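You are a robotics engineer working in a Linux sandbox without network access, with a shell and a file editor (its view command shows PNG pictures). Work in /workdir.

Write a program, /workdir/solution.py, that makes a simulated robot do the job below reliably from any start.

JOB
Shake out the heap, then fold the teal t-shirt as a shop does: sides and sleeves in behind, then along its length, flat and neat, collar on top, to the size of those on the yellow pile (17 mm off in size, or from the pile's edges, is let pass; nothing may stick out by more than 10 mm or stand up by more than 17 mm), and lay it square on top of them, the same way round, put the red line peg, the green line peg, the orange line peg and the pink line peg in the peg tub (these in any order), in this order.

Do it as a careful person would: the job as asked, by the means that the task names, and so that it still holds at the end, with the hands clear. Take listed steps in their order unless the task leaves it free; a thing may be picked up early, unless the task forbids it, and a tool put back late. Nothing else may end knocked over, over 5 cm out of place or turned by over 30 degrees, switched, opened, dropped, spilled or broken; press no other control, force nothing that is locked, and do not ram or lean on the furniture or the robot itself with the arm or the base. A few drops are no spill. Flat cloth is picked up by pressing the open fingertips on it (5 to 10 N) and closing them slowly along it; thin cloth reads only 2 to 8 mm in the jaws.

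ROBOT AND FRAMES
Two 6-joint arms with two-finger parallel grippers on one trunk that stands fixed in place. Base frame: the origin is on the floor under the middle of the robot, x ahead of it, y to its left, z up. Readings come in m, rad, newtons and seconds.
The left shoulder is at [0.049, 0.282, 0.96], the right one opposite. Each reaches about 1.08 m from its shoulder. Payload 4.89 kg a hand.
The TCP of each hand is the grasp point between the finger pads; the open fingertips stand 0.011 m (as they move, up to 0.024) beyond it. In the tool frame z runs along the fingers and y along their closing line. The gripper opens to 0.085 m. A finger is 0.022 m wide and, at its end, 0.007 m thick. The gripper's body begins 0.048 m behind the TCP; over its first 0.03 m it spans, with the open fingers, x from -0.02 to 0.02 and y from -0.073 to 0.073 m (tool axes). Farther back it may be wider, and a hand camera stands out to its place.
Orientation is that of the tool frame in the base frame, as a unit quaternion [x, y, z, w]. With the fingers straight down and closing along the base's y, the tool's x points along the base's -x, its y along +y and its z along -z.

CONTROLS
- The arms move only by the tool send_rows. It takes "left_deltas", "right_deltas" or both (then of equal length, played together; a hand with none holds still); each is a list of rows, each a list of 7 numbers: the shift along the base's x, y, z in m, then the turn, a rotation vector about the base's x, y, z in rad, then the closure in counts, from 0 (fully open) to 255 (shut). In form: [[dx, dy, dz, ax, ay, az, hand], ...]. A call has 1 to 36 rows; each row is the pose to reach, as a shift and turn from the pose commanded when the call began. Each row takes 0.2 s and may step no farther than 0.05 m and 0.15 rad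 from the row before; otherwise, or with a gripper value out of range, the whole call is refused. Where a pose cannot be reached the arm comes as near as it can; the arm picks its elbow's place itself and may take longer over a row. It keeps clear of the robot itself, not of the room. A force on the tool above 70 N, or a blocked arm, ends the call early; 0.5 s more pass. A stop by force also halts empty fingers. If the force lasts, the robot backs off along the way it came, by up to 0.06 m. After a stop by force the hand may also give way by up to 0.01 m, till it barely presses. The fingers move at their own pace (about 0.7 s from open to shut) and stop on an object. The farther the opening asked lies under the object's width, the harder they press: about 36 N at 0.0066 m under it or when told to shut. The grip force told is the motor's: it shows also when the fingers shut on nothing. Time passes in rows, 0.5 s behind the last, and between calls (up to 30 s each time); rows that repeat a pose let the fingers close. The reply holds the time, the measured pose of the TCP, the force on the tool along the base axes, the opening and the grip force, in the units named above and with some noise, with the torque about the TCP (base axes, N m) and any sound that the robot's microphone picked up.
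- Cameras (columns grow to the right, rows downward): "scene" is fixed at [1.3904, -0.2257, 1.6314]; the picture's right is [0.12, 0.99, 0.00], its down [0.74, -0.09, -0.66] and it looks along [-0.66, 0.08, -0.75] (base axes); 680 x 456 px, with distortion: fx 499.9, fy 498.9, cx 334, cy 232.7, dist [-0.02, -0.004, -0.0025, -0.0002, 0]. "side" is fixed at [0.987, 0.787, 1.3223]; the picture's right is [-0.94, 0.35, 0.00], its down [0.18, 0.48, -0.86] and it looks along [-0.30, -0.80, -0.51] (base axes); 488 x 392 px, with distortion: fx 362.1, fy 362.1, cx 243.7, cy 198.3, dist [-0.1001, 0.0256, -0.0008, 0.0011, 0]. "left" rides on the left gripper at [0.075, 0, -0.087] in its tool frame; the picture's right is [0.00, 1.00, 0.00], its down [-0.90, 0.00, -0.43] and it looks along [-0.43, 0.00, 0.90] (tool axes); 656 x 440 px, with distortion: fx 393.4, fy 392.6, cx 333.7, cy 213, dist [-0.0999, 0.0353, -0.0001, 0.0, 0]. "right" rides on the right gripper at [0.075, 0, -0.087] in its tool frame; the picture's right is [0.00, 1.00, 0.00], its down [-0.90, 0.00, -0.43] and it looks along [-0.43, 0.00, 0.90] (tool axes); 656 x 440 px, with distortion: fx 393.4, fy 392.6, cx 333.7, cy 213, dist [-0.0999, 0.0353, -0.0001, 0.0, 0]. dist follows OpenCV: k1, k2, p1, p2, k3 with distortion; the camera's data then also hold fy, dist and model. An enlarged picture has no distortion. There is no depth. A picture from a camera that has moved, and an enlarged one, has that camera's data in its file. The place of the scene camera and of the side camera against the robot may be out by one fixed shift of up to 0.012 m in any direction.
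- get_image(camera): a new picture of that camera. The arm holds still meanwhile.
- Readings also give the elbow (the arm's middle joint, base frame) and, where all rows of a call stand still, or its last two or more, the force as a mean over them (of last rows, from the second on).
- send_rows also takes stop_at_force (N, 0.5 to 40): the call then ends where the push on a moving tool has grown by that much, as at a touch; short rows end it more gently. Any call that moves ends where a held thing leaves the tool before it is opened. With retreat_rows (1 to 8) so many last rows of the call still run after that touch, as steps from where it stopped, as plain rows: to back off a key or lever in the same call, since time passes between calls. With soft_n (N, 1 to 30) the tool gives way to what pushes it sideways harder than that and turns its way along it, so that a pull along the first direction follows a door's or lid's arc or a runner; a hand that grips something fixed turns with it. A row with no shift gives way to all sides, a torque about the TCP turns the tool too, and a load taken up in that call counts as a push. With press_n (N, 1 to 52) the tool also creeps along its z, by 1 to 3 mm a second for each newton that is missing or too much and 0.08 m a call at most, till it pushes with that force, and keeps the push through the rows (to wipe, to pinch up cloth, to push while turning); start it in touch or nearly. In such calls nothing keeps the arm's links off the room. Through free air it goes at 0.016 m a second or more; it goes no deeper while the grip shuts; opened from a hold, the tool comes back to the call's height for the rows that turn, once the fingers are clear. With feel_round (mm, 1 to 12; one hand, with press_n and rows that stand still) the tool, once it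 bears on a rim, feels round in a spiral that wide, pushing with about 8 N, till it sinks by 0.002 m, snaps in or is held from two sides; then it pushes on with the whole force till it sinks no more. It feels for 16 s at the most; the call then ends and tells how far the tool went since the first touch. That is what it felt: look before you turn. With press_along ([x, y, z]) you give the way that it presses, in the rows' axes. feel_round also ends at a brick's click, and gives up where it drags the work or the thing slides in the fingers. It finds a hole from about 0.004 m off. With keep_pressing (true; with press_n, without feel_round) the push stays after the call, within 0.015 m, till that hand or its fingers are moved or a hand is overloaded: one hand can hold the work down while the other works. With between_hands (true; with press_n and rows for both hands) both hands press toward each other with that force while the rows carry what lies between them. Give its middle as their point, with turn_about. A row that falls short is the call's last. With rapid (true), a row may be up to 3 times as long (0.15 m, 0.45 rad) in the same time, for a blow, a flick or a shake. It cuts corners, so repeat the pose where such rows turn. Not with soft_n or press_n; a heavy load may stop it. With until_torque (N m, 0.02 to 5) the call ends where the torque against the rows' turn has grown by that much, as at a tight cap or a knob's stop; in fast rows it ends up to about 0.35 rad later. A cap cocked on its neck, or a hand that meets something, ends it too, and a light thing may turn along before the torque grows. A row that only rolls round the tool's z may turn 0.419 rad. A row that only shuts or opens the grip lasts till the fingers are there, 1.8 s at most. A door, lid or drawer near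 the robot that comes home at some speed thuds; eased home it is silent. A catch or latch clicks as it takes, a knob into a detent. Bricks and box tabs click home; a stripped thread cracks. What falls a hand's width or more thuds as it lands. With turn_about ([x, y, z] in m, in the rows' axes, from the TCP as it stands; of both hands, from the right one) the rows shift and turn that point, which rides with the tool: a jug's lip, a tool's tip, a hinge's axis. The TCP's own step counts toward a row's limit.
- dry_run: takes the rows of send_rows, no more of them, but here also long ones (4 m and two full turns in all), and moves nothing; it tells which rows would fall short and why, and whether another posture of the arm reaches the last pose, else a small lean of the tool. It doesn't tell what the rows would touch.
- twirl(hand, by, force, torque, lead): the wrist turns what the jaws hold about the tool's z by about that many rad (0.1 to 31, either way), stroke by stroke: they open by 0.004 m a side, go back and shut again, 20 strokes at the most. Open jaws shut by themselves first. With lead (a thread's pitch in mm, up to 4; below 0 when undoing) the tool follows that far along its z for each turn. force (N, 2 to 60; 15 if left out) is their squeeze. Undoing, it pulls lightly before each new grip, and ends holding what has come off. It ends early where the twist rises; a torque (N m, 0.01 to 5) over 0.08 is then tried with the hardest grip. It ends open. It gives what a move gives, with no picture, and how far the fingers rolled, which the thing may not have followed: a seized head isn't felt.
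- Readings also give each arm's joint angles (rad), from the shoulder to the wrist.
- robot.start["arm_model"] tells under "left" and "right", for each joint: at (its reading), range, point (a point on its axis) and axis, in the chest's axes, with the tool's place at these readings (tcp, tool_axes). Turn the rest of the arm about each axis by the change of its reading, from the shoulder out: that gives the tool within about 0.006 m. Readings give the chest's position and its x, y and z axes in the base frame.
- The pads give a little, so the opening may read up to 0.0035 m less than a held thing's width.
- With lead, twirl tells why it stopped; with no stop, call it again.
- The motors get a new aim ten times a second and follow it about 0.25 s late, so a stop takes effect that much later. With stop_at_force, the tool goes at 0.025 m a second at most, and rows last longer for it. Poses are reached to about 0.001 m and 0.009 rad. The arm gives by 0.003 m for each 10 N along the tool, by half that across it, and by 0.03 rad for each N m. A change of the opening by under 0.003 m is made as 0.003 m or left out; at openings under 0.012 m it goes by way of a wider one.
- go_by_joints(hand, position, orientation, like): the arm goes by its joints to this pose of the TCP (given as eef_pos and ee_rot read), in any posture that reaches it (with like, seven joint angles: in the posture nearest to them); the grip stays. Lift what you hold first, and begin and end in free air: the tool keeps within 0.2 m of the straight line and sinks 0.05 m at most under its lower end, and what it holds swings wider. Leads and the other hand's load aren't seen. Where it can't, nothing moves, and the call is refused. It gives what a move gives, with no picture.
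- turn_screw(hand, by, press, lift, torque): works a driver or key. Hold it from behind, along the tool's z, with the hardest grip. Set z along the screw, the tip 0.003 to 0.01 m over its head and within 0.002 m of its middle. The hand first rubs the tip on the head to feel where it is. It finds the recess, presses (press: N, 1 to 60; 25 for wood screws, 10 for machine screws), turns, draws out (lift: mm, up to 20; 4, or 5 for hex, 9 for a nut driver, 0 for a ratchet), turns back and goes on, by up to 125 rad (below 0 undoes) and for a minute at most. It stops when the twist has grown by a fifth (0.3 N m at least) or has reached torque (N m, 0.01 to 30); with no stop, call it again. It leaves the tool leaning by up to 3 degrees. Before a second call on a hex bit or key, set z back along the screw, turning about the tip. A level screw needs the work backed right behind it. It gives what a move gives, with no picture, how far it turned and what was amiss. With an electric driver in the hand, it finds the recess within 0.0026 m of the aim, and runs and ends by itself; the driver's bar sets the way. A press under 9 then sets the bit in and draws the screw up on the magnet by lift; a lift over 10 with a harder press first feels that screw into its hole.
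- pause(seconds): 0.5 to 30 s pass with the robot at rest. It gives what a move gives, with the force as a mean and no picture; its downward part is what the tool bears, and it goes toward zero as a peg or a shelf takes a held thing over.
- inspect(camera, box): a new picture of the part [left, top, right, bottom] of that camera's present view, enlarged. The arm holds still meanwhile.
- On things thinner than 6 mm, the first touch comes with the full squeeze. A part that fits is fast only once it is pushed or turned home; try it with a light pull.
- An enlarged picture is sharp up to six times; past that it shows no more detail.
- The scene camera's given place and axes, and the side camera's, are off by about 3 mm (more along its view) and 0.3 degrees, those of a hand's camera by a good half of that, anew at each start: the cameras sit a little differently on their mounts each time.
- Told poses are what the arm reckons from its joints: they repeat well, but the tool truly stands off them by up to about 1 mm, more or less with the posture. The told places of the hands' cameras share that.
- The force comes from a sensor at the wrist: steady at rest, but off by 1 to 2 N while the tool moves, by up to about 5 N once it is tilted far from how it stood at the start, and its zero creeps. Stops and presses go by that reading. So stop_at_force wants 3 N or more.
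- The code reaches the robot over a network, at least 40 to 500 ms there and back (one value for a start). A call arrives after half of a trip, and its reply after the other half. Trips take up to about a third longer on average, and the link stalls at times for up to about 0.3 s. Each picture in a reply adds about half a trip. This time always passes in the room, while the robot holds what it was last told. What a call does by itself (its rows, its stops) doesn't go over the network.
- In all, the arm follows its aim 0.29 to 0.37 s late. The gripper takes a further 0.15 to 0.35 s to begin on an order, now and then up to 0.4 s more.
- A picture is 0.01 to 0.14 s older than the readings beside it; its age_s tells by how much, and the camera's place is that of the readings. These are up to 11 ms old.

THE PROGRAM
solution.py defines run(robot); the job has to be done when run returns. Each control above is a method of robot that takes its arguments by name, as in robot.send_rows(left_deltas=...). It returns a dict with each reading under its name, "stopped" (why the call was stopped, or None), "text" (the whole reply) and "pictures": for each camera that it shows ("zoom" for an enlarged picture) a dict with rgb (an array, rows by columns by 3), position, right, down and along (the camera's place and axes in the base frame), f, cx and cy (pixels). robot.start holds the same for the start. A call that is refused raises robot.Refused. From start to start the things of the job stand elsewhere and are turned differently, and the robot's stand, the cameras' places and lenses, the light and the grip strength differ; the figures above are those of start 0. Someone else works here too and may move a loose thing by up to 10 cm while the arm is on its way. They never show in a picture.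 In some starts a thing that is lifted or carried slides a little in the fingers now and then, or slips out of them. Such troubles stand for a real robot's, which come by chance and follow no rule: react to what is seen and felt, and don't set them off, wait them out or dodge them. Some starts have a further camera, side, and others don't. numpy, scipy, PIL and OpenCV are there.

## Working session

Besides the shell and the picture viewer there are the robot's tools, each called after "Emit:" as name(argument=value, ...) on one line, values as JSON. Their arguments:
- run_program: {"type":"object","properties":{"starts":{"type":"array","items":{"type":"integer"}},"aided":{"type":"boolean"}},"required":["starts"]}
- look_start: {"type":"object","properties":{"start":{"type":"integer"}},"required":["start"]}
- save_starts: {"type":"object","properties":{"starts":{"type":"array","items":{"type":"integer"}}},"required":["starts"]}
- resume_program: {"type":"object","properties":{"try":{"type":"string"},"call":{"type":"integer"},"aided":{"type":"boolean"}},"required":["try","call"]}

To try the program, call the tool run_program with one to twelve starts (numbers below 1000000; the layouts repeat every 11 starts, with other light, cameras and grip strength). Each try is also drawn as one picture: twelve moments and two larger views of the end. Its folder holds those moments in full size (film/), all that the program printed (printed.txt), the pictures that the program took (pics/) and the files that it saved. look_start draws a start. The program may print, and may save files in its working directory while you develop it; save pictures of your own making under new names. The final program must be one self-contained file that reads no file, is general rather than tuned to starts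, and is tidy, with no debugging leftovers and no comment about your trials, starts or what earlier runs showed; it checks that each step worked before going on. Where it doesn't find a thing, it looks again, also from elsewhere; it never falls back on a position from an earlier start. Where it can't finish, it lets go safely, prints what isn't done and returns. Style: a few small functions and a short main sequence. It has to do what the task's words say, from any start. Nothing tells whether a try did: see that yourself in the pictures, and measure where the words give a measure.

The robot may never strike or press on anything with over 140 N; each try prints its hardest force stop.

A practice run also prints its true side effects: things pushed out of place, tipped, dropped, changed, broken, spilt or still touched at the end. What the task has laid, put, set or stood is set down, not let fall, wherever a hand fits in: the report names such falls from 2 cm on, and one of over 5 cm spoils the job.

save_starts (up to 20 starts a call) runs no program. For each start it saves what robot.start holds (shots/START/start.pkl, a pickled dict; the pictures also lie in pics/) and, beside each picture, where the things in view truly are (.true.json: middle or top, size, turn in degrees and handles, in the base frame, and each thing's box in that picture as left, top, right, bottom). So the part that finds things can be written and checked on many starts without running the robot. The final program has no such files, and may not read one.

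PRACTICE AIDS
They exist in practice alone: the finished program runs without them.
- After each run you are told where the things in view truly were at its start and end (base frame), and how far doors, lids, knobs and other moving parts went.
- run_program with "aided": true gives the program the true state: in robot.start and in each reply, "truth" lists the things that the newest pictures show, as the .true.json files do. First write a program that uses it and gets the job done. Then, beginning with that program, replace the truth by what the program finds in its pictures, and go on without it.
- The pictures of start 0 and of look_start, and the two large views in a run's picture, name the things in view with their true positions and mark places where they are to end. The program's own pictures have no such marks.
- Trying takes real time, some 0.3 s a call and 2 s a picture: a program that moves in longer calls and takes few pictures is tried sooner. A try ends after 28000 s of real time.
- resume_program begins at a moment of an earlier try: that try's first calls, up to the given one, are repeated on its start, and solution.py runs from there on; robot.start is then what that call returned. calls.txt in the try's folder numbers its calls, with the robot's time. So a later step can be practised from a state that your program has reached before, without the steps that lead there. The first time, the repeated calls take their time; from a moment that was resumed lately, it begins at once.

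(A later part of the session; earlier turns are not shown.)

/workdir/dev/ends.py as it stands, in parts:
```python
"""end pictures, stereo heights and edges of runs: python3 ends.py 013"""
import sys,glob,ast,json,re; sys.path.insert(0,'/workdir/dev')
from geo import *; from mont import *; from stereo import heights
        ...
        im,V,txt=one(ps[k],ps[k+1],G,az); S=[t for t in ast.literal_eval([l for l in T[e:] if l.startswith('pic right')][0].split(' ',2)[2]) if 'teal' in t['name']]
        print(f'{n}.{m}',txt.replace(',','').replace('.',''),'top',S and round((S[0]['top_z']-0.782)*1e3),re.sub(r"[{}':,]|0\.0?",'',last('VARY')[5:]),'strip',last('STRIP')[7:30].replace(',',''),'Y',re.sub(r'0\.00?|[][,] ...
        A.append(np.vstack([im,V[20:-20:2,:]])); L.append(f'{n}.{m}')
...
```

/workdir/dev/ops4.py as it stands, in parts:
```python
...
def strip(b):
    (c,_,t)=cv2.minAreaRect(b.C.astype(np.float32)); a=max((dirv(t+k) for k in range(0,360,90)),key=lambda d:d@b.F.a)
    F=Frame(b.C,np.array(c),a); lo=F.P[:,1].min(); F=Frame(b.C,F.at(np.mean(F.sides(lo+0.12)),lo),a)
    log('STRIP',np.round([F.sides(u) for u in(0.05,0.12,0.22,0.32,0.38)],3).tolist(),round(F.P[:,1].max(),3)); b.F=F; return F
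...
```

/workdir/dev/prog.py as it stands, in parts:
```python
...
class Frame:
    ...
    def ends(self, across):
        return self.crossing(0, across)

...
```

Emit:
run_program(starts=[740,741,742,743,744,745,746,747,748,749,750,751], aided=true)

```text
start 740: the program ran to its end; ended at 915 s after 378 calls; force stops 0; side effects: none; picture: runs/021_start740/film.png
truly, at the start (base frame, m): teal t-shirt middle [0.959, -0.361, 0.772], its own corners (two of the hem, then the upper outer ends) [[0.984, -0.437, 0.741], [0.957, -0.369, 0.741], [1.042, -0.289, 0.741], [0.899, -0.434, 0.741]], the middle of its top edge [0.96, -0.275, 0.745], 20% lying open; red line peg middle [0.793, 0.418, 0.756], turned -10.0 degrees; tub top [0.908, 0.378, 0.752], turned -90.0 degrees; green line peg middle [0.798, 0.191, 0.748], turned 156.0 degrees; orange line peg middle [0.734, 0.474, 0.753], turned 23.0 degrees; pink line peg middle [0.722, 0.289, 0.754], turned -2.0 degrees; folded yellow t-shirt middle [0.726, -0.279, 0.771], turned -103.0 degrees; folded yellow t-shirt middle [0.731, -0.286, 0.75], turned -106.0 degrees; cream laundry board middle [0.833, 0.378, 0.744], turned -90.0 degrees
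truly, at the end (base frame, m): teal t-shirt middle [0.823, 0.035, 0.748], its own corners (two of the hem, then the upper outer ends) [[0.986, 0.193, 0.771], [0.799, 0.242, 0.742], [0.559, -0.015, 0.741], [1.007, -0.077, 0.755]], the middle of its top edge [0.794, -0.112, 0.742], 75% lying open; red line peg middle [0.793, 0.418, 0.756], turned -10.0 degrees; tub top [0.908, 0.378, 0.752], turned -90.0 degrees; green line peg middle [0.598, 0.401, 0.748], turned 88.0 degrees; orange line peg middle [0.734, 0.474, 0.753], turned 23.0 degrees; pink line peg middle [0.613, 0.517, 0.748], turned 86.0 degrees; peg tub middle [0.908, 0.378, 0.77], turned -90.0 degrees; cream laundry board middle [0.833, 0.378, 0.744], turned -90.0 degrees; folded yellow t-shirt middle [0.726, -0.279, 0.771], turned -103.0 degrees; folded yellow t-shirt middle [0.731, -0.286, 0.75], turned -106.0 degrees
Folding: the shirt does not lie open

start 741: the program ran to its end; ended at 374 s after 172 calls; force stops 0; side effects: none; picture: runs/021_start741/film.png
truly, at the start (base frame, m): teal t-shirt middle [0.982, -0.281, 0.772], its own corners (two of the hem, then the upper outer ends) [[1.006, -0.357, 0.741], [0.98, -0.289, 0.741], [1.065, -0.209, 0.741], [0.921, -0.354, 0.741]], the middle of its top edge [0.983, -0.195, 0.745], 20% lying open; red line peg middle [0.779, 0.445, 0.756], turned -127.0 degrees; green line peg middle [0.795, 0.302, 0.748], turned 169.0 degrees; orange line peg middle [0.676, 0.499, 0.753], turned 161.0 degrees; pink line peg middle [0.698, 0.407, 0.756], turned 13.0 degrees; folded yellow t-shirt middle [0.7, -0.21, 0.771], turned -86.0 degrees; folded yellow t-shirt middle [0.707, -0.215, 0.75], turned -89.0 degrees
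truly, at the end (base frame, m): teal t-shirt middle [0.689, -0.206, 0.8], its own corners (two of the hem, then the upper outer ends) [[0.766, -0.176, 0.784], [0.776, -0.236, 0.783], [0.717, -0.17, 0.792], [0.744, -0.263, 0.805]], the middle of its top edge [0.794, -0.194, 0.783], 25% lying open; red line peg middle [0.779, 0.445, 0.756], turned -127.0 degrees; tub top [0.853, 0.556, 0.75], turned 173.0 degrees; green line peg middle [0.599, 0.573, 0.748], turned 86.0 degrees; orange line peg middle [0.676, 0.499, 0.753], turned 161.0 degrees; pink line peg middle [0.698, 0.407, 0.756], turned 13.0 degrees; folded yellow t-shirt middle [0.7, -0.21, 0.771], turned -86.0 degrees; folded yellow t-shirt middle [0.707, -0.215, 0.75], turned -89.0 degrees

start 742: the program ran to its end; ended at 402 s after 178 calls; force stops 0; side effects: none; picture: runs/021_start742/film.png
truly, at the start (base frame, m): teal t-shirt middle [0.988, -0.285, 0.772], its own corners (two of the hem, then the upper outer ends) [[0.991, -0.364, 0.741], [0.984, -0.292, 0.741], [1.087, -0.237, 0.741], [0.91, -0.339, 0.741]], the middle of its top edge [1.011, -0.201, 0.745], 21% lying open; red line peg middle [0.743, 0.583, 0.748], turned 4.0 degrees; tub top [0.862, 0.557, 0.75], turned -92.0 degrees; green line peg middle [0.79, 0.41, 0.756], turned 10.0 degrees; orange line peg middle [0.693, 0.575, 0.748], turned -176.0 degrees; pink line peg middle [0.707, 0.431, 0.756], turned -145.0 degrees; folded yellow t-shirt middle [0.699, -0.179, 0.771], turned -96.0 degrees; cream laundry board middle [0.83, 0.45, 0.744], turned -90.0 degrees; folded yellow t-shirt middle [0.704, -0.186, 0.75], turned -99.0 degrees; peg tub middle [0.862, 0.559, 0.768], turned -92.0 degrees
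truly, at the end (base frame, m): teal t-shirt middle [0.636, 0.357, 0.755], its own corners (two of the hem, then the upper outer ends) [[0.547, 0.482, 0.741], [0.78, 0.414, 0.763], [0.517, 0.343, 0.698], [0.646, 0.275, 0.749]], the middle of its top edge [0.719, 0.288, 0.747], 34% lying open; red line peg middle [0.743, 0.583, 0.748], turned 4.0 degrees; tub top [0.867, 0.562, 0.75], turned -90.0 degrees; green line peg middle [0.596, 0.493, 0.748], turned 87.0 degrees; orange line peg middle [0.693, 0.575, 0.748], turned -176.0 degrees; pink line peg middle [0.6, 0.611, 0.748], turned -92.0 degrees; cream laundry board middle [0.835, 0.457, 0.744], turned -91.0 degrees; peg tub middle [0.867, 0.564, 0.768], turned -90.0 degrees; blue parts board middle [0.892, 0.25, 0.569], turned -90.0 degrees
Folding: a hand fell short

start 743: the program ran to its end; ended at 722 s after 291 calls; force stops 0; side effects: none; picture: runs/021_start743/film.png
truly, at the start (base frame, m): teal t-shirt middle [0.965, -0.367, 0.772], its own corners (two of the hem, then the upper outer ends) [[0.995, -0.441, 0.741], [0.964, -0.375, 0.741], [1.043, -0.289, 0.741], [0.91, -0.444, 0.741]], the middle of its top edge [0.96, -0.281, 0.745], 20% lying open; red line peg middle [0.857, 0.489, 0.748], turned 74.0 degrees; tub top [0.905, 0.35, 0.752], turned -90.0 degrees; green line peg middle [0.807, 0.325, 0.756], turned 175.0 degrees; orange line peg middle [0.743, 0.479, 0.748], turned 9.0 degrees; pink line peg middle [0.707, 0.3, 0.756], turned 1.0 degrees; folded yellow t-shirt middle [0.706, -0.416, 0.771], turned -82.0 degrees; cream laundry board middle [0.83, 0.35, 0.744], turned -90.0 degrees; folded yellow t-shirt middle [0.713, -0.421, 0.75], turned -85.0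 degrees
truly, at the end (base frame, m): teal t-shirt middle [0.773, -0.006, 0.75], its own corners (two of the hem, then the upper outer ends) [[0.866, -0.172, 0.761], [0.716, -0.145, 0.75], [0.587, 0.071, 0.743], [0.826, 0.132, 0.755]], the middle of its top edge [0.827, 0.148, 0.742], 58% lying open; red line peg middle [0.857, 0.489, 0.748], turned 74.0 degrees; tub top [0.905, 0.35, 0.752], turned -90.0 degrees; green line peg middle [0.807, 0.325, 0.756], turned 175.0 degrees; orange line peg middle [0.743, 0.479, 0.748], turned 9.0 degrees; pink line peg middle [0.707, 0.3, 0.756], turned 1.0 degrees; cream laundry board middle [0.83, 0.35, 0.744], turned -90.0 degrees; peg tub middle [0.905, 0.35, 0.77], turned -90.0 degrees; folded yellow t-shirt middle [0.706, -0.416, 0.771], turned -82.0 degrees; folded yellow t-shirt middle [0.713, -0.421, 0.75], turned -85.0 degrees
Folding: the shirt does not lie open

start 744: the program ran to its end; ended at 837 s after 327 calls; force stops 0; side effects: none; picture: runs/021_start744/film.png
truly, at the start (base frame, m): teal t-shirt middle [1.012, -0.407, 0.772], its own corners (two of the hem, then the upper outer ends) [[1.028, -0.485, 0.741], [1.01, -0.415, 0.741], [1.103, -0.344, 0.741], [0.944, -0.473, 0.741]], the middle of its top edge [1.023, -0.321, 0.745], 21% lying open; red line peg middle [0.814, 0.381, 0.756], turned -156.0 degrees; tub top [0.93, 0.379, 0.752], turned -91.0 degrees; green line peg middle [0.763, 0.222, 0.748], turned -127.0 degrees; orange line peg middle [0.643, 0.384, 0.748], turned -91.0 degrees; pink line peg middle [0.753, 0.342, 0.756], turned -16.0 degrees; folded yellow t-shirt middle [0.72, -0.38, 0.771], turned -84.0 degrees
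truly, at the end (base frame, m): teal t-shirt middle [0.848, -0.054, 0.749], its own corners (two of the hem, then the upper outer ends) [[0.646, -0.097, 0.742], [0.864, -0.119, 0.763], [0.919, -0.177, 0.753], [0.806, 0.191, 0.749]], the middle of its top edge [0.793, -0.011, 0.746], 49% lying open; red line peg middle [0.814, 0.381, 0.756], turned -156.0 degrees; tub top [0.93, 0.379, 0.752], turned -91.0 degrees; green line peg middle [0.734, 0.448, 0.756], turned -85.0 degrees; orange line peg middle [0.643, 0.384, 0.748], turned -91.0 degrees; pink line peg middle [0.753, 0.342, 0.756], turned -16.0 degrees; cream laundry board middle [0.855, 0.38, 0.744], turned -91.0 degrees; peg tub middle [0.93, 0.379, 0.77], turned -91.0 degrees; folded yellow t-shirt middle [0.72, -0.379, 0.771], turned -84.0 degrees; folded yellow t-shirt middle [0.727, -0.384, 0.75], turned -86.0 degrees; spray arm middle [0.777, 0.15, 0.572], turned -90.0 degrees; blue parts board middle [0.892, 0.15, 0.569], turned -90.0 degrees; float dome middle [0.772, 0.35, 0.58], turned -90.0 degrees; diverter disc middle [0.78, 0.435, 0.571], turned -90.0 degrees
Folding: the shirt does not lie open

start 745: the program ran to its end; ended at 495 s after 232 calls; force stops 0; side effects: none; picture: runs/021_start745/film.png
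truly, at the start (base frame, m): teal t-shirt middle [0.993, -0.476, 0.772], its own corners (two of the hem, then the upper outer ends) [[0.992, -0.556, 0.741], [0.989, -0.483, 0.741], [1.095, -0.434, 0.741], [0.912, -0.526, 0.741]], the middle of its top edge [1.021, -0.394, 0.745], 20% lying open; red line peg middle [0.746, 0.395, 0.753], turned 61.0 degrees; tub top [0.905, 0.3, 0.752], turned -90.0 degrees; green line peg middle [0.765, 0.127, 0.748], turned -71.0 degrees; orange line peg middle [0.652, 0.326, 0.748], turned -8.0 degrees; pink line peg middle [0.717, 0.278, 0.756], turned -116.0 degrees; folded yellow t-shirt middle [0.702, -0.345, 0.771], turned -86.0 degrees; folded yellow t-shirt middle [0.709, -0.35, 0.75], turned -88.0 degrees; cream laundry board middle [0.83, 0.3, 0.744], turned -90.0 degrees; peg tub middle [0.905, 0.3, 0.77], turned -90.0 degrees
truly, at the end (base frame, m): teal t-shirt middle [0.695, -0.342, 0.798], its own corners (two of the hem, then the upper outer ends) [[0.774, -0.315, 0.783], [0.785, -0.395, 0.795], [0.733, -0.341, 0.802], [0.735, -0.403, 0.808]], the middle of its top edge [0.801, -0.318, 0.783], 26% lying open; red line peg middle [0.746, 0.395, 0.753], turned 61.0 degrees; tub top [0.905, 0.3, 0.752], turned -90.0 degrees; green line peg middle [0.606, 0.432, 0.748], turned -90.0 degrees; orange line peg middle [0.652, 0.326, 0.748], turned -8.0 degrees; pink line peg middle [0.717, 0.278, 0.756], turned -116.0 degrees; folded yellow t-shirt middle [0.702, -0.345, 0.771], turned -86.0 degrees; folded yellow t-shirt middle [0.709, -0.35, 0.75], turned -88.0 degrees

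start 746: the program ran to its end; ended at 633 s after 249 calls; force stops 0; side effects: none; picture: runs/021_start746/film.png
truly, at the start (base frame, m): teal t-shirt middle [0.951, -0.343, 0.772], its own corners (two of the hem, then the upper outer ends) [[0.97, -0.42, 0.741], [0.949, -0.35, 0.741], [1.04, -0.277, 0.741], [0.885, -0.41, 0.741]], the middle of its top edge [0.959, -0.256, 0.745], 21% lying open; red line peg middle [0.829, 0.361, 0.756], turned 171.0 degrees; tub top [0.93, 0.37, 0.752], turned -85.0 degrees; green line peg middle [0.773, 0.189, 0.748], turned -137.0 degrees; orange line peg middle [0.794, 0.439, 0.756], turned 175.0 degrees; pink line peg middle [0.717, 0.322, 0.756], turned -51.0 degrees; folded yellow t-shirt middle [0.717, -0.303, 0.771], turned -65.0 degrees; folded yellow t-shirt middle [0.725, -0.306, 0.75], turned -68.0 degrees; cream laundry board middle [0.855, 0.363, 0.744], turned -85.0 degrees
truly, at the end (base frame, m): teal t-shirt middle [0.701, -0.306, 0.797], its own corners (two of the hem, then the upper outer ends) [[0.759, -0.253, 0.785], [0.803, -0.33, 0.795], [0.735, -0.294, 0.799], [0.766, -0.32, 0.806]], the middle of its top edge [0.805, -0.246, 0.783], 28% lying open; red line peg middle [0.829, 0.361, 0.756], turned 171.0 degrees; tub top [0.93, 0.37, 0.752], turned -85.0 degrees; green line peg middle [0.606, 0.504, 0.748], turned -93.0 degrees; orange line peg middle [0.794, 0.439, 0.756], turned 175.0 degrees; pink line peg middle [0.717, 0.322, 0.756], turned -51.0 degrees; folded yellow t-shirt middle [0.717, -0.303, 0.771], turned -65.0 degrees; folded yellow t-shirt middle [0.725, -0.306, 0.75], turned -68.0 degrees

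start 747: the program ran to its end; ended at 432 s after 173 calls; force stops 0; side effects: none; picture: runs/021_start747/film.png
truly, at the start (base frame, m): teal t-shirt middle [0.968, -0.463, 0.772], its own corners (two of the hem, then the upper outer ends) [[0.984, -0.541, 0.741], [0.966, -0.471, 0.741], [1.059, -0.4, 0.741], [0.9, -0.529, 0.741]], the middle of its top edge [0.979, -0.377, 0.745], 21% lying open; red line peg middle [0.79, 0.29, 0.756], turned -10.0 degrees; tub top [0.905, 0.25, 0.752], turned -90.0 degrees; green line peg middle [0.804, 0.104, 0.748], turned 61.0 degrees; orange line peg middle [0.705, 0.343, 0.753], turned 54.0 degrees; pink line peg middle [0.687, 0.195, 0.756], turned -58.0 degrees; cream laundry board middle [0.83, 0.25, 0.744], turned -90.0 degrees; peg tub middle [0.905, 0.25, 0.77], turned -90.0 degrees; folded yellow t-shirt middle [0.691, -0.411, 0.771], turned -89.0 degrees; folded yellow t-shirt middle [0.697, -0.417, 0.75], turned -91.0 degrees
truly, at the end (base frame, m): teal t-shirt middle [0.682, -0.397, 0.798], its own corners (two of the hem, then the upper outer ends) [[0.767, -0.37, 0.783], [0.748, -0.478, 0.79], [0.728, -0.401, 0.793], [0.735, -0.454, 0.803]], the middle of its top edge [0.793, -0.356, 0.783], 28% lying open; red line peg middle [0.79, 0.29, 0.756], turned -10.0 degrees; tub top [0.905, 0.25, 0.752], turned -90.0 degrees; green line peg middle [0.601, 0.272, 0.748], turned 87.0 degrees; orange line peg middle [0.705, 0.343, 0.753], turned 54.0 degrees; pink line peg middle [0.687, 0.195, 0.756], turned -58.0 degrees; folded yellow t-shirt middle [0.692, -0.411, 0.771], turned -89.0 degrees; folded yellow t-shirt middle [0.697, -0.417, 0.75], turned -91.0 degrees

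start 748: the program ran to its end; ended at 572 s after 239 calls; force stops 0; side effects: none; picture: runs/021_start748/film.png
truly, at the start (base frame, m): teal t-shirt middle [0.958, -0.439, 0.772], its own corners (two of the hem, then the upper outer ends) [[0.941, -0.516, 0.741], [0.953, -0.444, 0.741], [1.066, -0.417, 0.741], [0.87, -0.471, 0.741]], the middle of its top edge [1.002, -0.364, 0.745], 21% lying open; red line peg middle [0.74, 0.374, 0.748], turned 36.0 degrees; tub top [0.905, 0.25, 0.752], turned -90.0 degrees; green line peg middle [0.788, 0.231, 0.756], turned -141.0 degrees; orange line peg middle [0.669, 0.309, 0.753], turned 90.0 degrees; pink line peg middle [0.728, 0.21, 0.756], turned -15.0 degrees; cream laundry board middle [0.83, 0.25, 0.744], turned -90.0 degrees; peg tub middle [0.905, 0.25, 0.77], turned -90.0 degrees; folded yellow t-shirt middle [0.718, -0.517, 0.771], turned -95.0 degrees; folded yellow t-shirt middle [0.724, -0.523, 0.75], turned -97.0 degrees
truly, at the end (base frame, m): teal t-shirt middle [0.696, -0.503, 0.8], its own corners (two of the hem, then the upper outer ends) [[0.771, -0.475, 0.785], [0.77, -0.557, 0.797], [0.735, -0.536, 0.789], [0.755, -0.549, 0.813]], the middle of its top edge [0.782, -0.511, 0.783], 26% lying open; red line peg middle [0.74, 0.374, 0.748], turned 36.0 degrees; tub top [0.905, 0.25, 0.752], turned -90.0 degrees; green line peg middle [0.788, 0.231, 0.756], turned -141.0 degrees; orange line peg middle [0.669, 0.309, 0.753], turned 90.0 degrees; pink line peg middle [0.728, 0.21, 0.756], turned -15.0 degrees; folded yellow t-shirt middle [0.708, -0.506, 0.771], turned -97.0 degrees; folded yellow t-shirt middle [0.715, -0.503, 0.75], turned -97.0 degrees

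start 749: the program ran to its end; ended at 500 s after 225 calls; force stops 0; side effects: none; picture: runs/021_start749/film.png
truly, at the start (base frame, m): teal t-shirt middle [1.018, -0.317, 0.772], its own corners (two of the hem, then the upper outer ends) [[1.038, -0.394, 0.741], [1.016, -0.324, 0.741], [1.105, -0.249, 0.741], [0.954, -0.386, 0.741]], the middle of its top edge [1.024, -0.23, 0.745], 20% lying open; red line peg middle [0.79, 0.49, 0.756], turned -10.0 degrees; tub top [0.905, 0.45, 0.752], turned -90.0 degrees; green line peg middle [0.744, 0.275, 0.748], turned 145.0 degrees; orange line peg middle [0.727, 0.538, 0.754], turned 42.0 degrees; pink line peg middle [0.728, 0.41, 0.756], turned -15.0 degrees; folded yellow t-shirt middle [0.746, -0.199, 0.771], turned -87.0 degrees; folded yellow t-shirt middle [0.752, -0.204, 0.75], turned -89.0 degrees
truly, at the end (base frame, m): teal t-shirt middle [0.732, -0.199, 0.798], its own corners (two of the hem, then the upper outer ends) [[0.833, -0.163, 0.785], [0.813, -0.242, 0.802], [0.782, -0.19, 0.795], [0.768, -0.256, 0.82]], the middle of its top edge [0.84, -0.168, 0.783], 27% lying open; red line peg middle [0.79, 0.49, 0.756], turned -10.0 degrees; tub top [0.905, 0.45, 0.752], turned -90.0 degrees; green line peg middle [0.599, 0.468, 0.748], turned 91.0 degrees; orange line peg middle [0.727, 0.538, 0.754], turned 42.0 degrees; pink line peg middle [0.728, 0.41, 0.756], turned -15.0 degrees; folded yellow t-shirt middle [0.746, -0.199, 0.771], turned -87.0 degrees; folded yellow t-shirt middle [0.752, -0.204, 0.75], turned -89.0 degrees

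start 750: the program ran to its end; ended at 486 s after 191 calls; force stops 0; side effects: none; picture: runs/021_start750/film.png
truly, at the start (base frame, m): teal t-shirt middle [1.022, -0.39, 0.772], its own corners (two of the hem, then the upper outer ends) [[1.033, -0.468, 0.741], [1.019, -0.397, 0.741], [1.117, -0.333, 0.741], [0.95, -0.45, 0.741]], the middle of its top edge [1.039, -0.304, 0.745], 20% lying open; red line peg middle [0.822, 0.401, 0.756], turned 86.0 degrees; tub top [0.937, 0.379, 0.752], turned -92.0 degrees; green line peg middle [0.758, 0.207, 0.748], turned 7.0 degrees; orange line peg middle [0.647, 0.364, 0.748], turned 156.0 degrees; pink line peg middle [0.759, 0.345, 0.756], turned -17.0 degrees; folded yellow t-shirt middle [0.72, -0.287, 0.771], turned -102.0 degrees; folded yellow t-shirt middle [0.724, -0.293, 0.75], turned -105.0 degrees; cream laundry board middle [0.862, 0.381, 0.744], turned -92.0 degrees; peg tub middle [0.937, 0.379, 0.77], turned -92.0 degrees
truly, at the end (base frame, m): teal t-shirt middle [0.705, -0.279, 0.799], its own corners (two of the hem, then the upper outer ends) [[0.786, -0.276, 0.784], [0.8, -0.371, 0.793], [0.738, -0.238, 0.81], [0.744, -0.337, 0.794]], the middle of its top edge [0.818, -0.295, 0.783], 26% lying open; red line peg middle [0.822, 0.401, 0.756], turned 86.0 degrees; tub top [0.937, 0.379, 0.752], turned -92.0 degrees; green line peg middle [0.599, 0.512, 0.748], turned 94.0 degrees; orange line peg middle [0.647, 0.364, 0.748], turned 156.0 degrees; pink line peg middle [0.75, 0.511, 0.748], turned -88.0 degrees; folded yellow t-shirt middle [0.72, -0.287, 0.771], turned -102.0 degrees; folded yellow t-shirt middle [0.725, -0.293, 0.75], turned -105.0 degrees

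start 751: the program ran to its end; ended at 950 s after 374 calls; force stops 0; side effects: none; picture: runs/021_start751/film.png
truly, at the start (base frame, m): teal t-shirt middle [0.959, -0.361, 0.772], its own corners (two of the hem, then the upper outer ends) [[0.984, -0.437, 0.741], [0.957, -0.369, 0.741], [1.042, -0.289, 0.741], [0.899, -0.434, 0.741]], the middle of its top edge [0.96, -0.275, 0.745], 20% lying open; red line peg middle [0.793, 0.418, 0.756], turned -10.0 degrees; tub top [0.908, 0.378, 0.752], turned -90.0 degrees; green line peg middle [0.798, 0.191, 0.748], turned 156.0 degrees; orange line peg middle [0.734, 0.474, 0.753], turned 23.0 degrees; pink line peg middle [0.722, 0.289, 0.754], turned -2.0 degrees; folded yellow t-shirt middle [0.726, -0.279, 0.771], turned -103.0 degrees; folded yellow t-shirt middle [0.731, -0.286, 0.75], turned -106.0 degrees
truly, at the end (base frame, m): teal t-shirt middle [0.784, 0.006, 0.747], its own corners (two of the hem, then the upper outer ends) [[0.904, 0.005, 0.75], [0.88, -0.104, 0.762], [0.635, -0.168, 0.749], [0.811, 0.258, 0.747]], the middle of its top edge [0.636, 0.092, 0.744], 68% lying open; red line peg middle [0.793, 0.418, 0.756], turned -10.0 degrees; tub top [0.908, 0.378, 0.752], turned -90.0 degrees; green line peg middle [0.6, 0.4, 0.748], turned 93.0 degrees; orange line peg middle [0.734, 0.474, 0.753], turned 23.0 degrees; pink line peg middle [0.6, 0.516, 0.748], turned 90.0 degrees; cream laundry board middle [0.833, 0.378, 0.744], turned -90.0 degrees; peg tub middle [0.908, 0.378, 0.77], turned -90.0 degrees; folded yellow t-shirt middle [0.726, -0.279, 0.771], turned -103.0 degrees; folded yellow t-shirt middle [0.731, -0.286, 0.75], turned -106.0 degrees
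Folding: the shirt does not lie open
```

```bash
cd /workdir
cat > dev/flow.py <<'E'
"""step summary of runs: python3 flow.py 021"""
import sys,glob,re,ast
for D in sorted(sum([glob.glob(f'/workdir/runs/{a}*') for a in sys.argv[1:]],[])):
    out=D[-3:]
    for l in open(D+'/log.txt'):
        n=[float(v) for v in re.findall(r'-?\d+\.?\d*(?:e-?\d+)?',l[4:])] if l[:3] in('FIT','PIN','END') else 0
        if l.startswith('VARY'): out+=' ||'
        elif l.startswith('FIT '): out+=' %s%d/%d'%('U' if 'True' in l else 'D',n[0]*1e3,n[1]*1e3)
        elif l.startswith('TIP'): out+=' tip'+l.split()[-1]
        elif l.startswith('OPEN'): out+=' open'
        elif l.startswith('FIT2'): out+=' H'
        elif l.startswith('STRIP'): out+=' S'
        elif l.startswith('END'): out+=' E'
        elif l.startswith('PINCH') and n[0]>0: out+=' re'
        elif l.startswith('TROUBLE'): out+=' X(%s)'%l[8:30].strip()
        elif l.startswith('Trace'): out+=' CRASH'
    print(out)
E
python3 dev/flow.py 021; sed -i 's/ if l.startswith(.pic right.)\]\[0\].split/ if l.startswith("pic right")][0].split/' dev/ends.py; python3 - <<'E'
s=open('/workdir/dev/ends.py').read()
s=s.replace("""        print(f'{n}.{m}',txt""","""        own=[l for l in T[e:] if l.startswith('END')][0][4:].replace('right far left near','').replace('.','').replace('  ',' ')
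        if 'v' in os.environ: print('     own',own)
        print(f'{n}.{m}',txt""").replace("import sys,glob,ast,json,re;","import sys,glob,ast,json,re,os;")
open('/workdir/dev/ends.py','w').write(s)
E
rm -f v/a.png; python3 dev/ends.py 021 | cut -c1-170
```

```text
740 || D24/16 tip0 U7/3 U4/2 re H S E || U15/10 tip0 D11/10 tip1 D16/7 tip0 D19/13 tip0 D17/11 tip0 D19/12 tip0 D18/11 tip0 D19/12 tip0 D19/12 tip0 D16/12 tip0 D16/10 tip0 D9/3 X(the shirt does not lie)
741 || D23/16 tip0 U10/4 U5/2 H S E || U15/10 open D10/3 U4/3 U4/2 H S E
742 || D23/16 tip0 U8/3 U5/3 re H re S E || U22/13 tip0 U18/12 tip0 re D22/13 tip0 X(a hand fell short)
743 || D23/16 tip0 U8/3 U6/4 H S E || U21/13 tip0 U17/12 tip0 D16/12 tip1 D15/8 tip0 U8/4 re re U8/4 U10/7 tip1 U10/3 U9/4 U10/7 tip1 U9/3 U9/6 tip0 X(the shirt does not lie)
744 || D23/16 tip0 U7/2 U4/2 H S E || U20/11 tip0 D12/10 tip1 D15/8 tip0 D9/3 U6/6 tip1 U11/4 U8/4 U8/3 tip1 U14/10 tip0 D15/10 tip0 D15/9 tip0 D19/12 tip0 X(the shirt does not lie)
745 || D23/16 tip0 U9/4 U5/2 H S E || re U21/12 tip0 D11/10 tip1 D11/2 U10/8 tip1 U8/2 U4/2 H S E
746 || D24/16 tip0 U7/3 U6/3 re H S E || U20/11 tip0 D12/6 tip0 D17/13 tip0 D14/5 U16/12 tip1 U11/2 U4/2 H S E
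747 || D23/16 tip0 U11/4 U3/2 H S E || re U17/13 open D10/3 U5/4 U5/2 H S E
748 || D23/16 tip0 U9/4 U4/2 re H S E || U22/14 tip0 U17/12 tip0 D16/12 tip1 D15/8 tip0 U6/2 U3/2 H S E
749 || D23/16 tip0 U9/3 U4/3 H S E || U17/12 open D10/3 U7/4 U7/3 tip1 D15/8 tip0 U7/3 U5/3 H S E
750 || D23/16 tip0 U7/3 U4/2 H re S E || re U14/9 open D8/3 U4/4 U3/2 H S E
751 || D23/16 tip0 U6/2 U4/2 H S E || U22/15 tip0 D21/13 tip0 U20/12 tip0 D16/10 tip0 D15/6 U13/9 tip0 U20/14 tip0 D19/10 tip0 D18/14 tip0 D16/12 tip0 U20/13 tip0 U18/8 tip0 X(the shirt does not lie)
740.0 196x228 far-6 near+5 left+7 right-0 w[175 184 191 176] h[27 33 35] top 38 inward (22 55) wy 56 al 229 strip 165 167 178 177 177 Y 72 8
741.0 182x228 far+3 near-4 left-1 right-5 w[170 166 178 176] h[29 41 42] top 47 inward (22 33) wy 7 al 227 strip 170 171 164 176 176 Y 72 156
741.1 167x228 far+4 near-5 left-9 right-14 w[163 161 166 157] h[30 36 38] top 41 inward (22 44) wy 56 al 229 strip 167 166 161 172 177 Y 72 64
742.0 185x229 far+1 near-1 left-1 right-3 w[172 174 182 185] h[23 32 33] top 42 inward (22 44) wy 7 al 227 strip 166 170 175 173 171 Y 65 217
743.0 203x227 far+1 near-3 left+3 right+10 w[185 196 202 175] h[26 32 33] top 36 inward (22 55) wy 7 al 227 strip 180 175 174 182 184 Y 71 68
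744.0 200x227 far-3 near+1 left+3 right+8 w[167 179 198 191] h[29 36 39] top 43 inward (22 33) wy 56 al 229 strip 175 167 167 174 179 Y 55 51
745.0 179x229 far+3 near-3 left+3 right-14 w[173 174 176 170] h[32 42 47] top 45 inward (22 44) wy 56 al 229 strip 173 172 171 170 172 Y 72 77
745.1 184x226 far+3 near-7 left+2 right-8 w[178 176 180 174] h[32 41 45] top 44 inward (22 55) wy 7 al 227 strip 175 173 168 170 172 Y 83 77
746.0 205x232 far-10 near+13 left+15 right+1 w[176 186 198 205] h[30 35 38] top 39 inward (22 55) wy 56 al 229 strip 180 177 179 164 160 Y 69 92
746.1 199x229 far-5 near+5 left+8 right+2 w[175 180 197 190] h[30 38 41] top 41 inward (22 33) wy 7 al 227 strip 169 171 175 177 174 Y 345 85
747.0 194x235 far+6 near+1 left+9 right-4 w[172 176 191 176] h[26 33 35] top 38 inward (22 33) wy 7 al 227 strip 167 168 171 174 177 Y 71 87
747.1 208x233 far-1 near+4 left+20 right-2 w[166 185 204 181] h[30 38 39] top 38 inward (22 44) wy 56 al 229 strip 178 170 162 174 178 Y 92 6
748.0 178x221 far-2 near-7 left-4 right-8 w[166 169 176 169] h[32 39 47] top 55 inward (22 44) wy 7 al 227 strip 167 164 165 169 171 Y 67 73
748.1 178x226 far-1 near-3 left-4 right-8 w[173 174 176 167] h[29 41 44] top 47 inward (22 55) wy 56 al 229 strip 173 170 168 173 177 Y 67 53
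749.0 191x224 far-4 near-1 left+3 right-2 w[174 179 190 185] h[27 35 38] top 40 inward (22 55) wy 7 al 227 strip 174 172 174 177 178 Y 93 65
749.1 191x228 far-6 near+5 left+3 right-2 w[172 184 191 186] h[26 38 42] top 43 inward (22 33) wy 56 al 229 strip 175 173 178 176 173 Y 71 59
750.0 204x233 far+3 near+1 left+1 right+14 w[175 187 200 191] h[26 36 41] top 44 inward (22 33) wy 56 al 229 strip 178 175 176 181 186 Y 65 72
750.1 180x223 far-8 near+2 left-1 right-8 w[173 176 175 167] h[30 44 50] top 49 inward (22 44) wy 7 al 227 strip 164 171 177 187 189 Y 89 151
751.0 182x235 far+9 near-3 left-4 right-3 w[174 178 179 169] h[32 39 42] top 42 inward (22 44) wy 56 al 229 strip 167 169 167 174 174 Y 63 6
```

View /workdir/v/a.png

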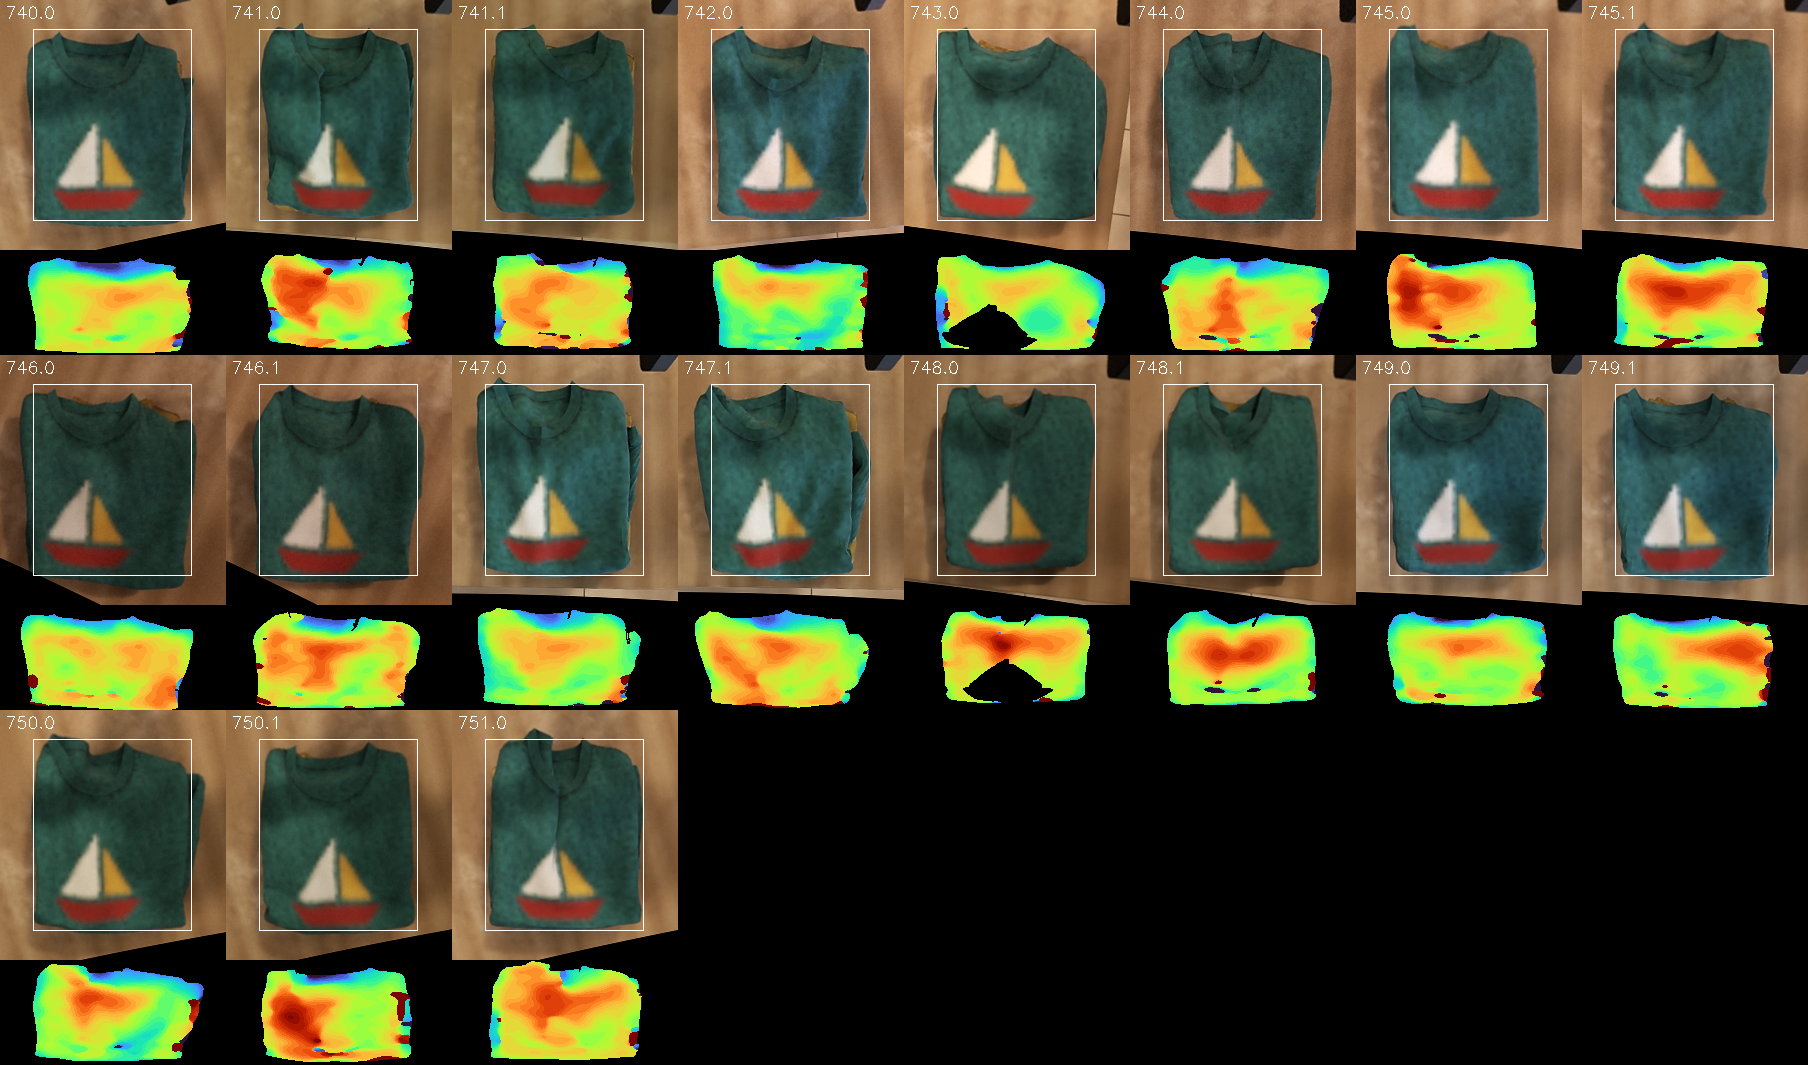

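```bash
cd /workdir; rm -f v/a.png; RES=0.003 python3 dev/surv.py STRIP+FIT 0+3 8 '021_*'; grep -h 'PINCH' runs/021_start74[0-4]/log.txt | grep ' 0.002 ' | cut -c1-50 | tr '\n' ';' | cut -c1-900; grep -B4 TROUBLE runs/021_start742/log.txt | cut -c1-260
```

```text
PINCH 0 0.002 [0.0061];PINCH 0 0.002 [0.0032];PINCH 0 0.002 [0.004, 0.0035];PINCH 0 0.002 [0.0035, 0.0029];PINCH 0 0.002 [0.0048];PINCH 0 0.002 [0.0024];PINCH 0 0.002 [0.0061];PINCH 0 0.002 [0.0048];PINCH 0 0.002 [0.0051];PINCH 0 0.002 [0.0051];PINCH 0 0.002 [0.0061];PINCH 0 0.002 [0.0029];PINCH 0 0.002 [0.0029];PINCH 0 0.002 [0.0032];PINCH 0 0.002 [0.0064];PINCH 0 0.002 [0.0029];PINCH 0 0.002 [0.0045];PINCH 0 0.002 [0.0029];PINCH 0 0.002 [0.0056];PINCH 0 0.002 [0.0035];PINCH 0 0.002 [0.0061];PINCH 0 0.002 [0.0035];PINCH 0 0.002 [0.0048];PINCH 0 0.002 [0.004];PINCH 0 0.002 [0.004];PINCH 0 0.002 [0.004];PINCH 0 0.002 [0.0032, 0.004];PINCH 0 0.002 [0.006];PINCH 0 0.002 [0.004];PINCH 0 0.002 [0.0036, 0.004];PINCH 0 0.002 [0.0064, 0.004];PINCH 0 0.002 [0.004, 0.004];PINCH 0 0.002 [0.0028, 0.004];PINCH 0 0.002 [0.0028, 0.004];PINCH 0 0.002 [0.0061];PINCH 0 0.002 [0.0032];PINCH 0 0.002 [0.0036
PLAN 42912 {'right': '-38/66/0 -38/0/11 -38/0/11'}
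UNREACH 0.192
UNREACH move 0.192
[t=400.1 dt=3.5 real=4.4] L [0.55  0.796 1.136] [0. 0. 0.] w=0.0847 F=[0.1, -0.5, -0.3] R [0.794 0.396 0.882] [-38.  51.   3.] w=0.0441 F=[1.5, -0.1, -0.5] stop=None
TROUBLE a hand fell short
```

View /workdir/v/a.png

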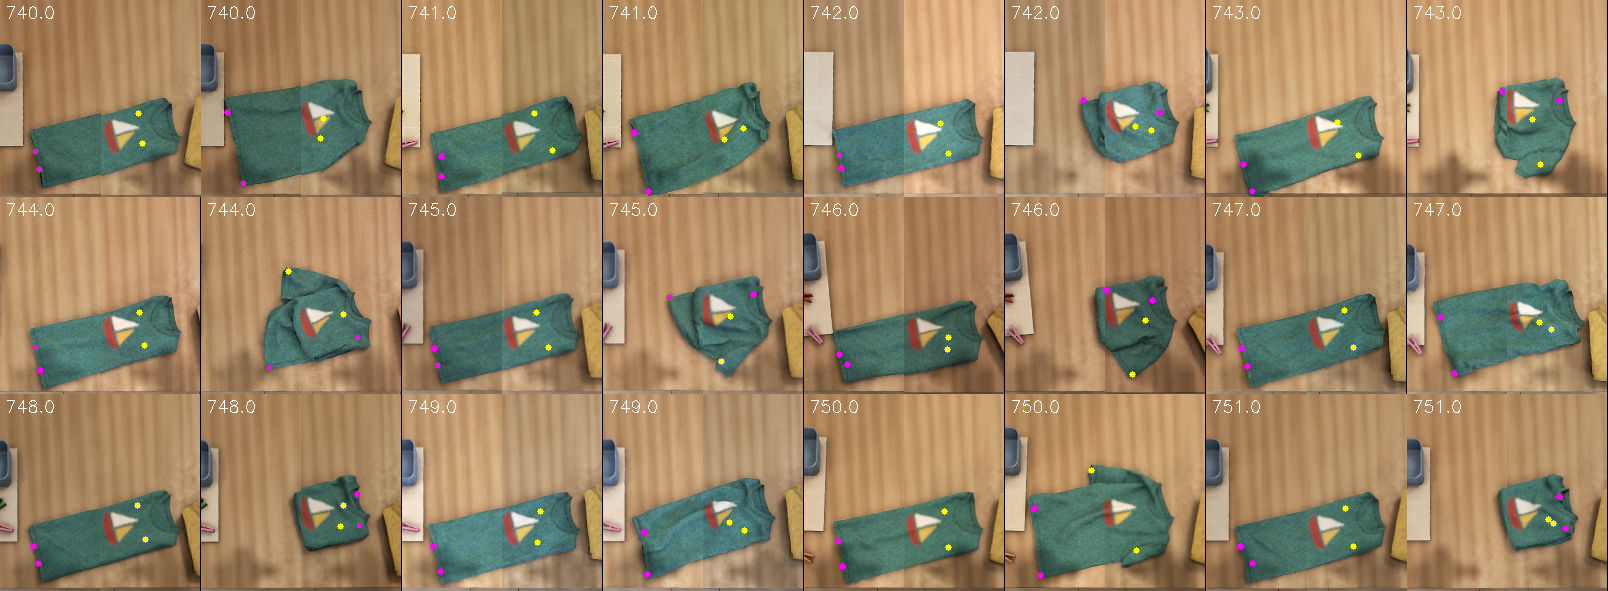

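```bash
cd /workdir; rm -f v/a.png; RES=0.003 python3 dev/surv.py FIT 4,5,6,7,8,9,10,11,12,13 10 '021_start74[3459]' '021_start751' '021_start740'
```

```text
(no output)
```

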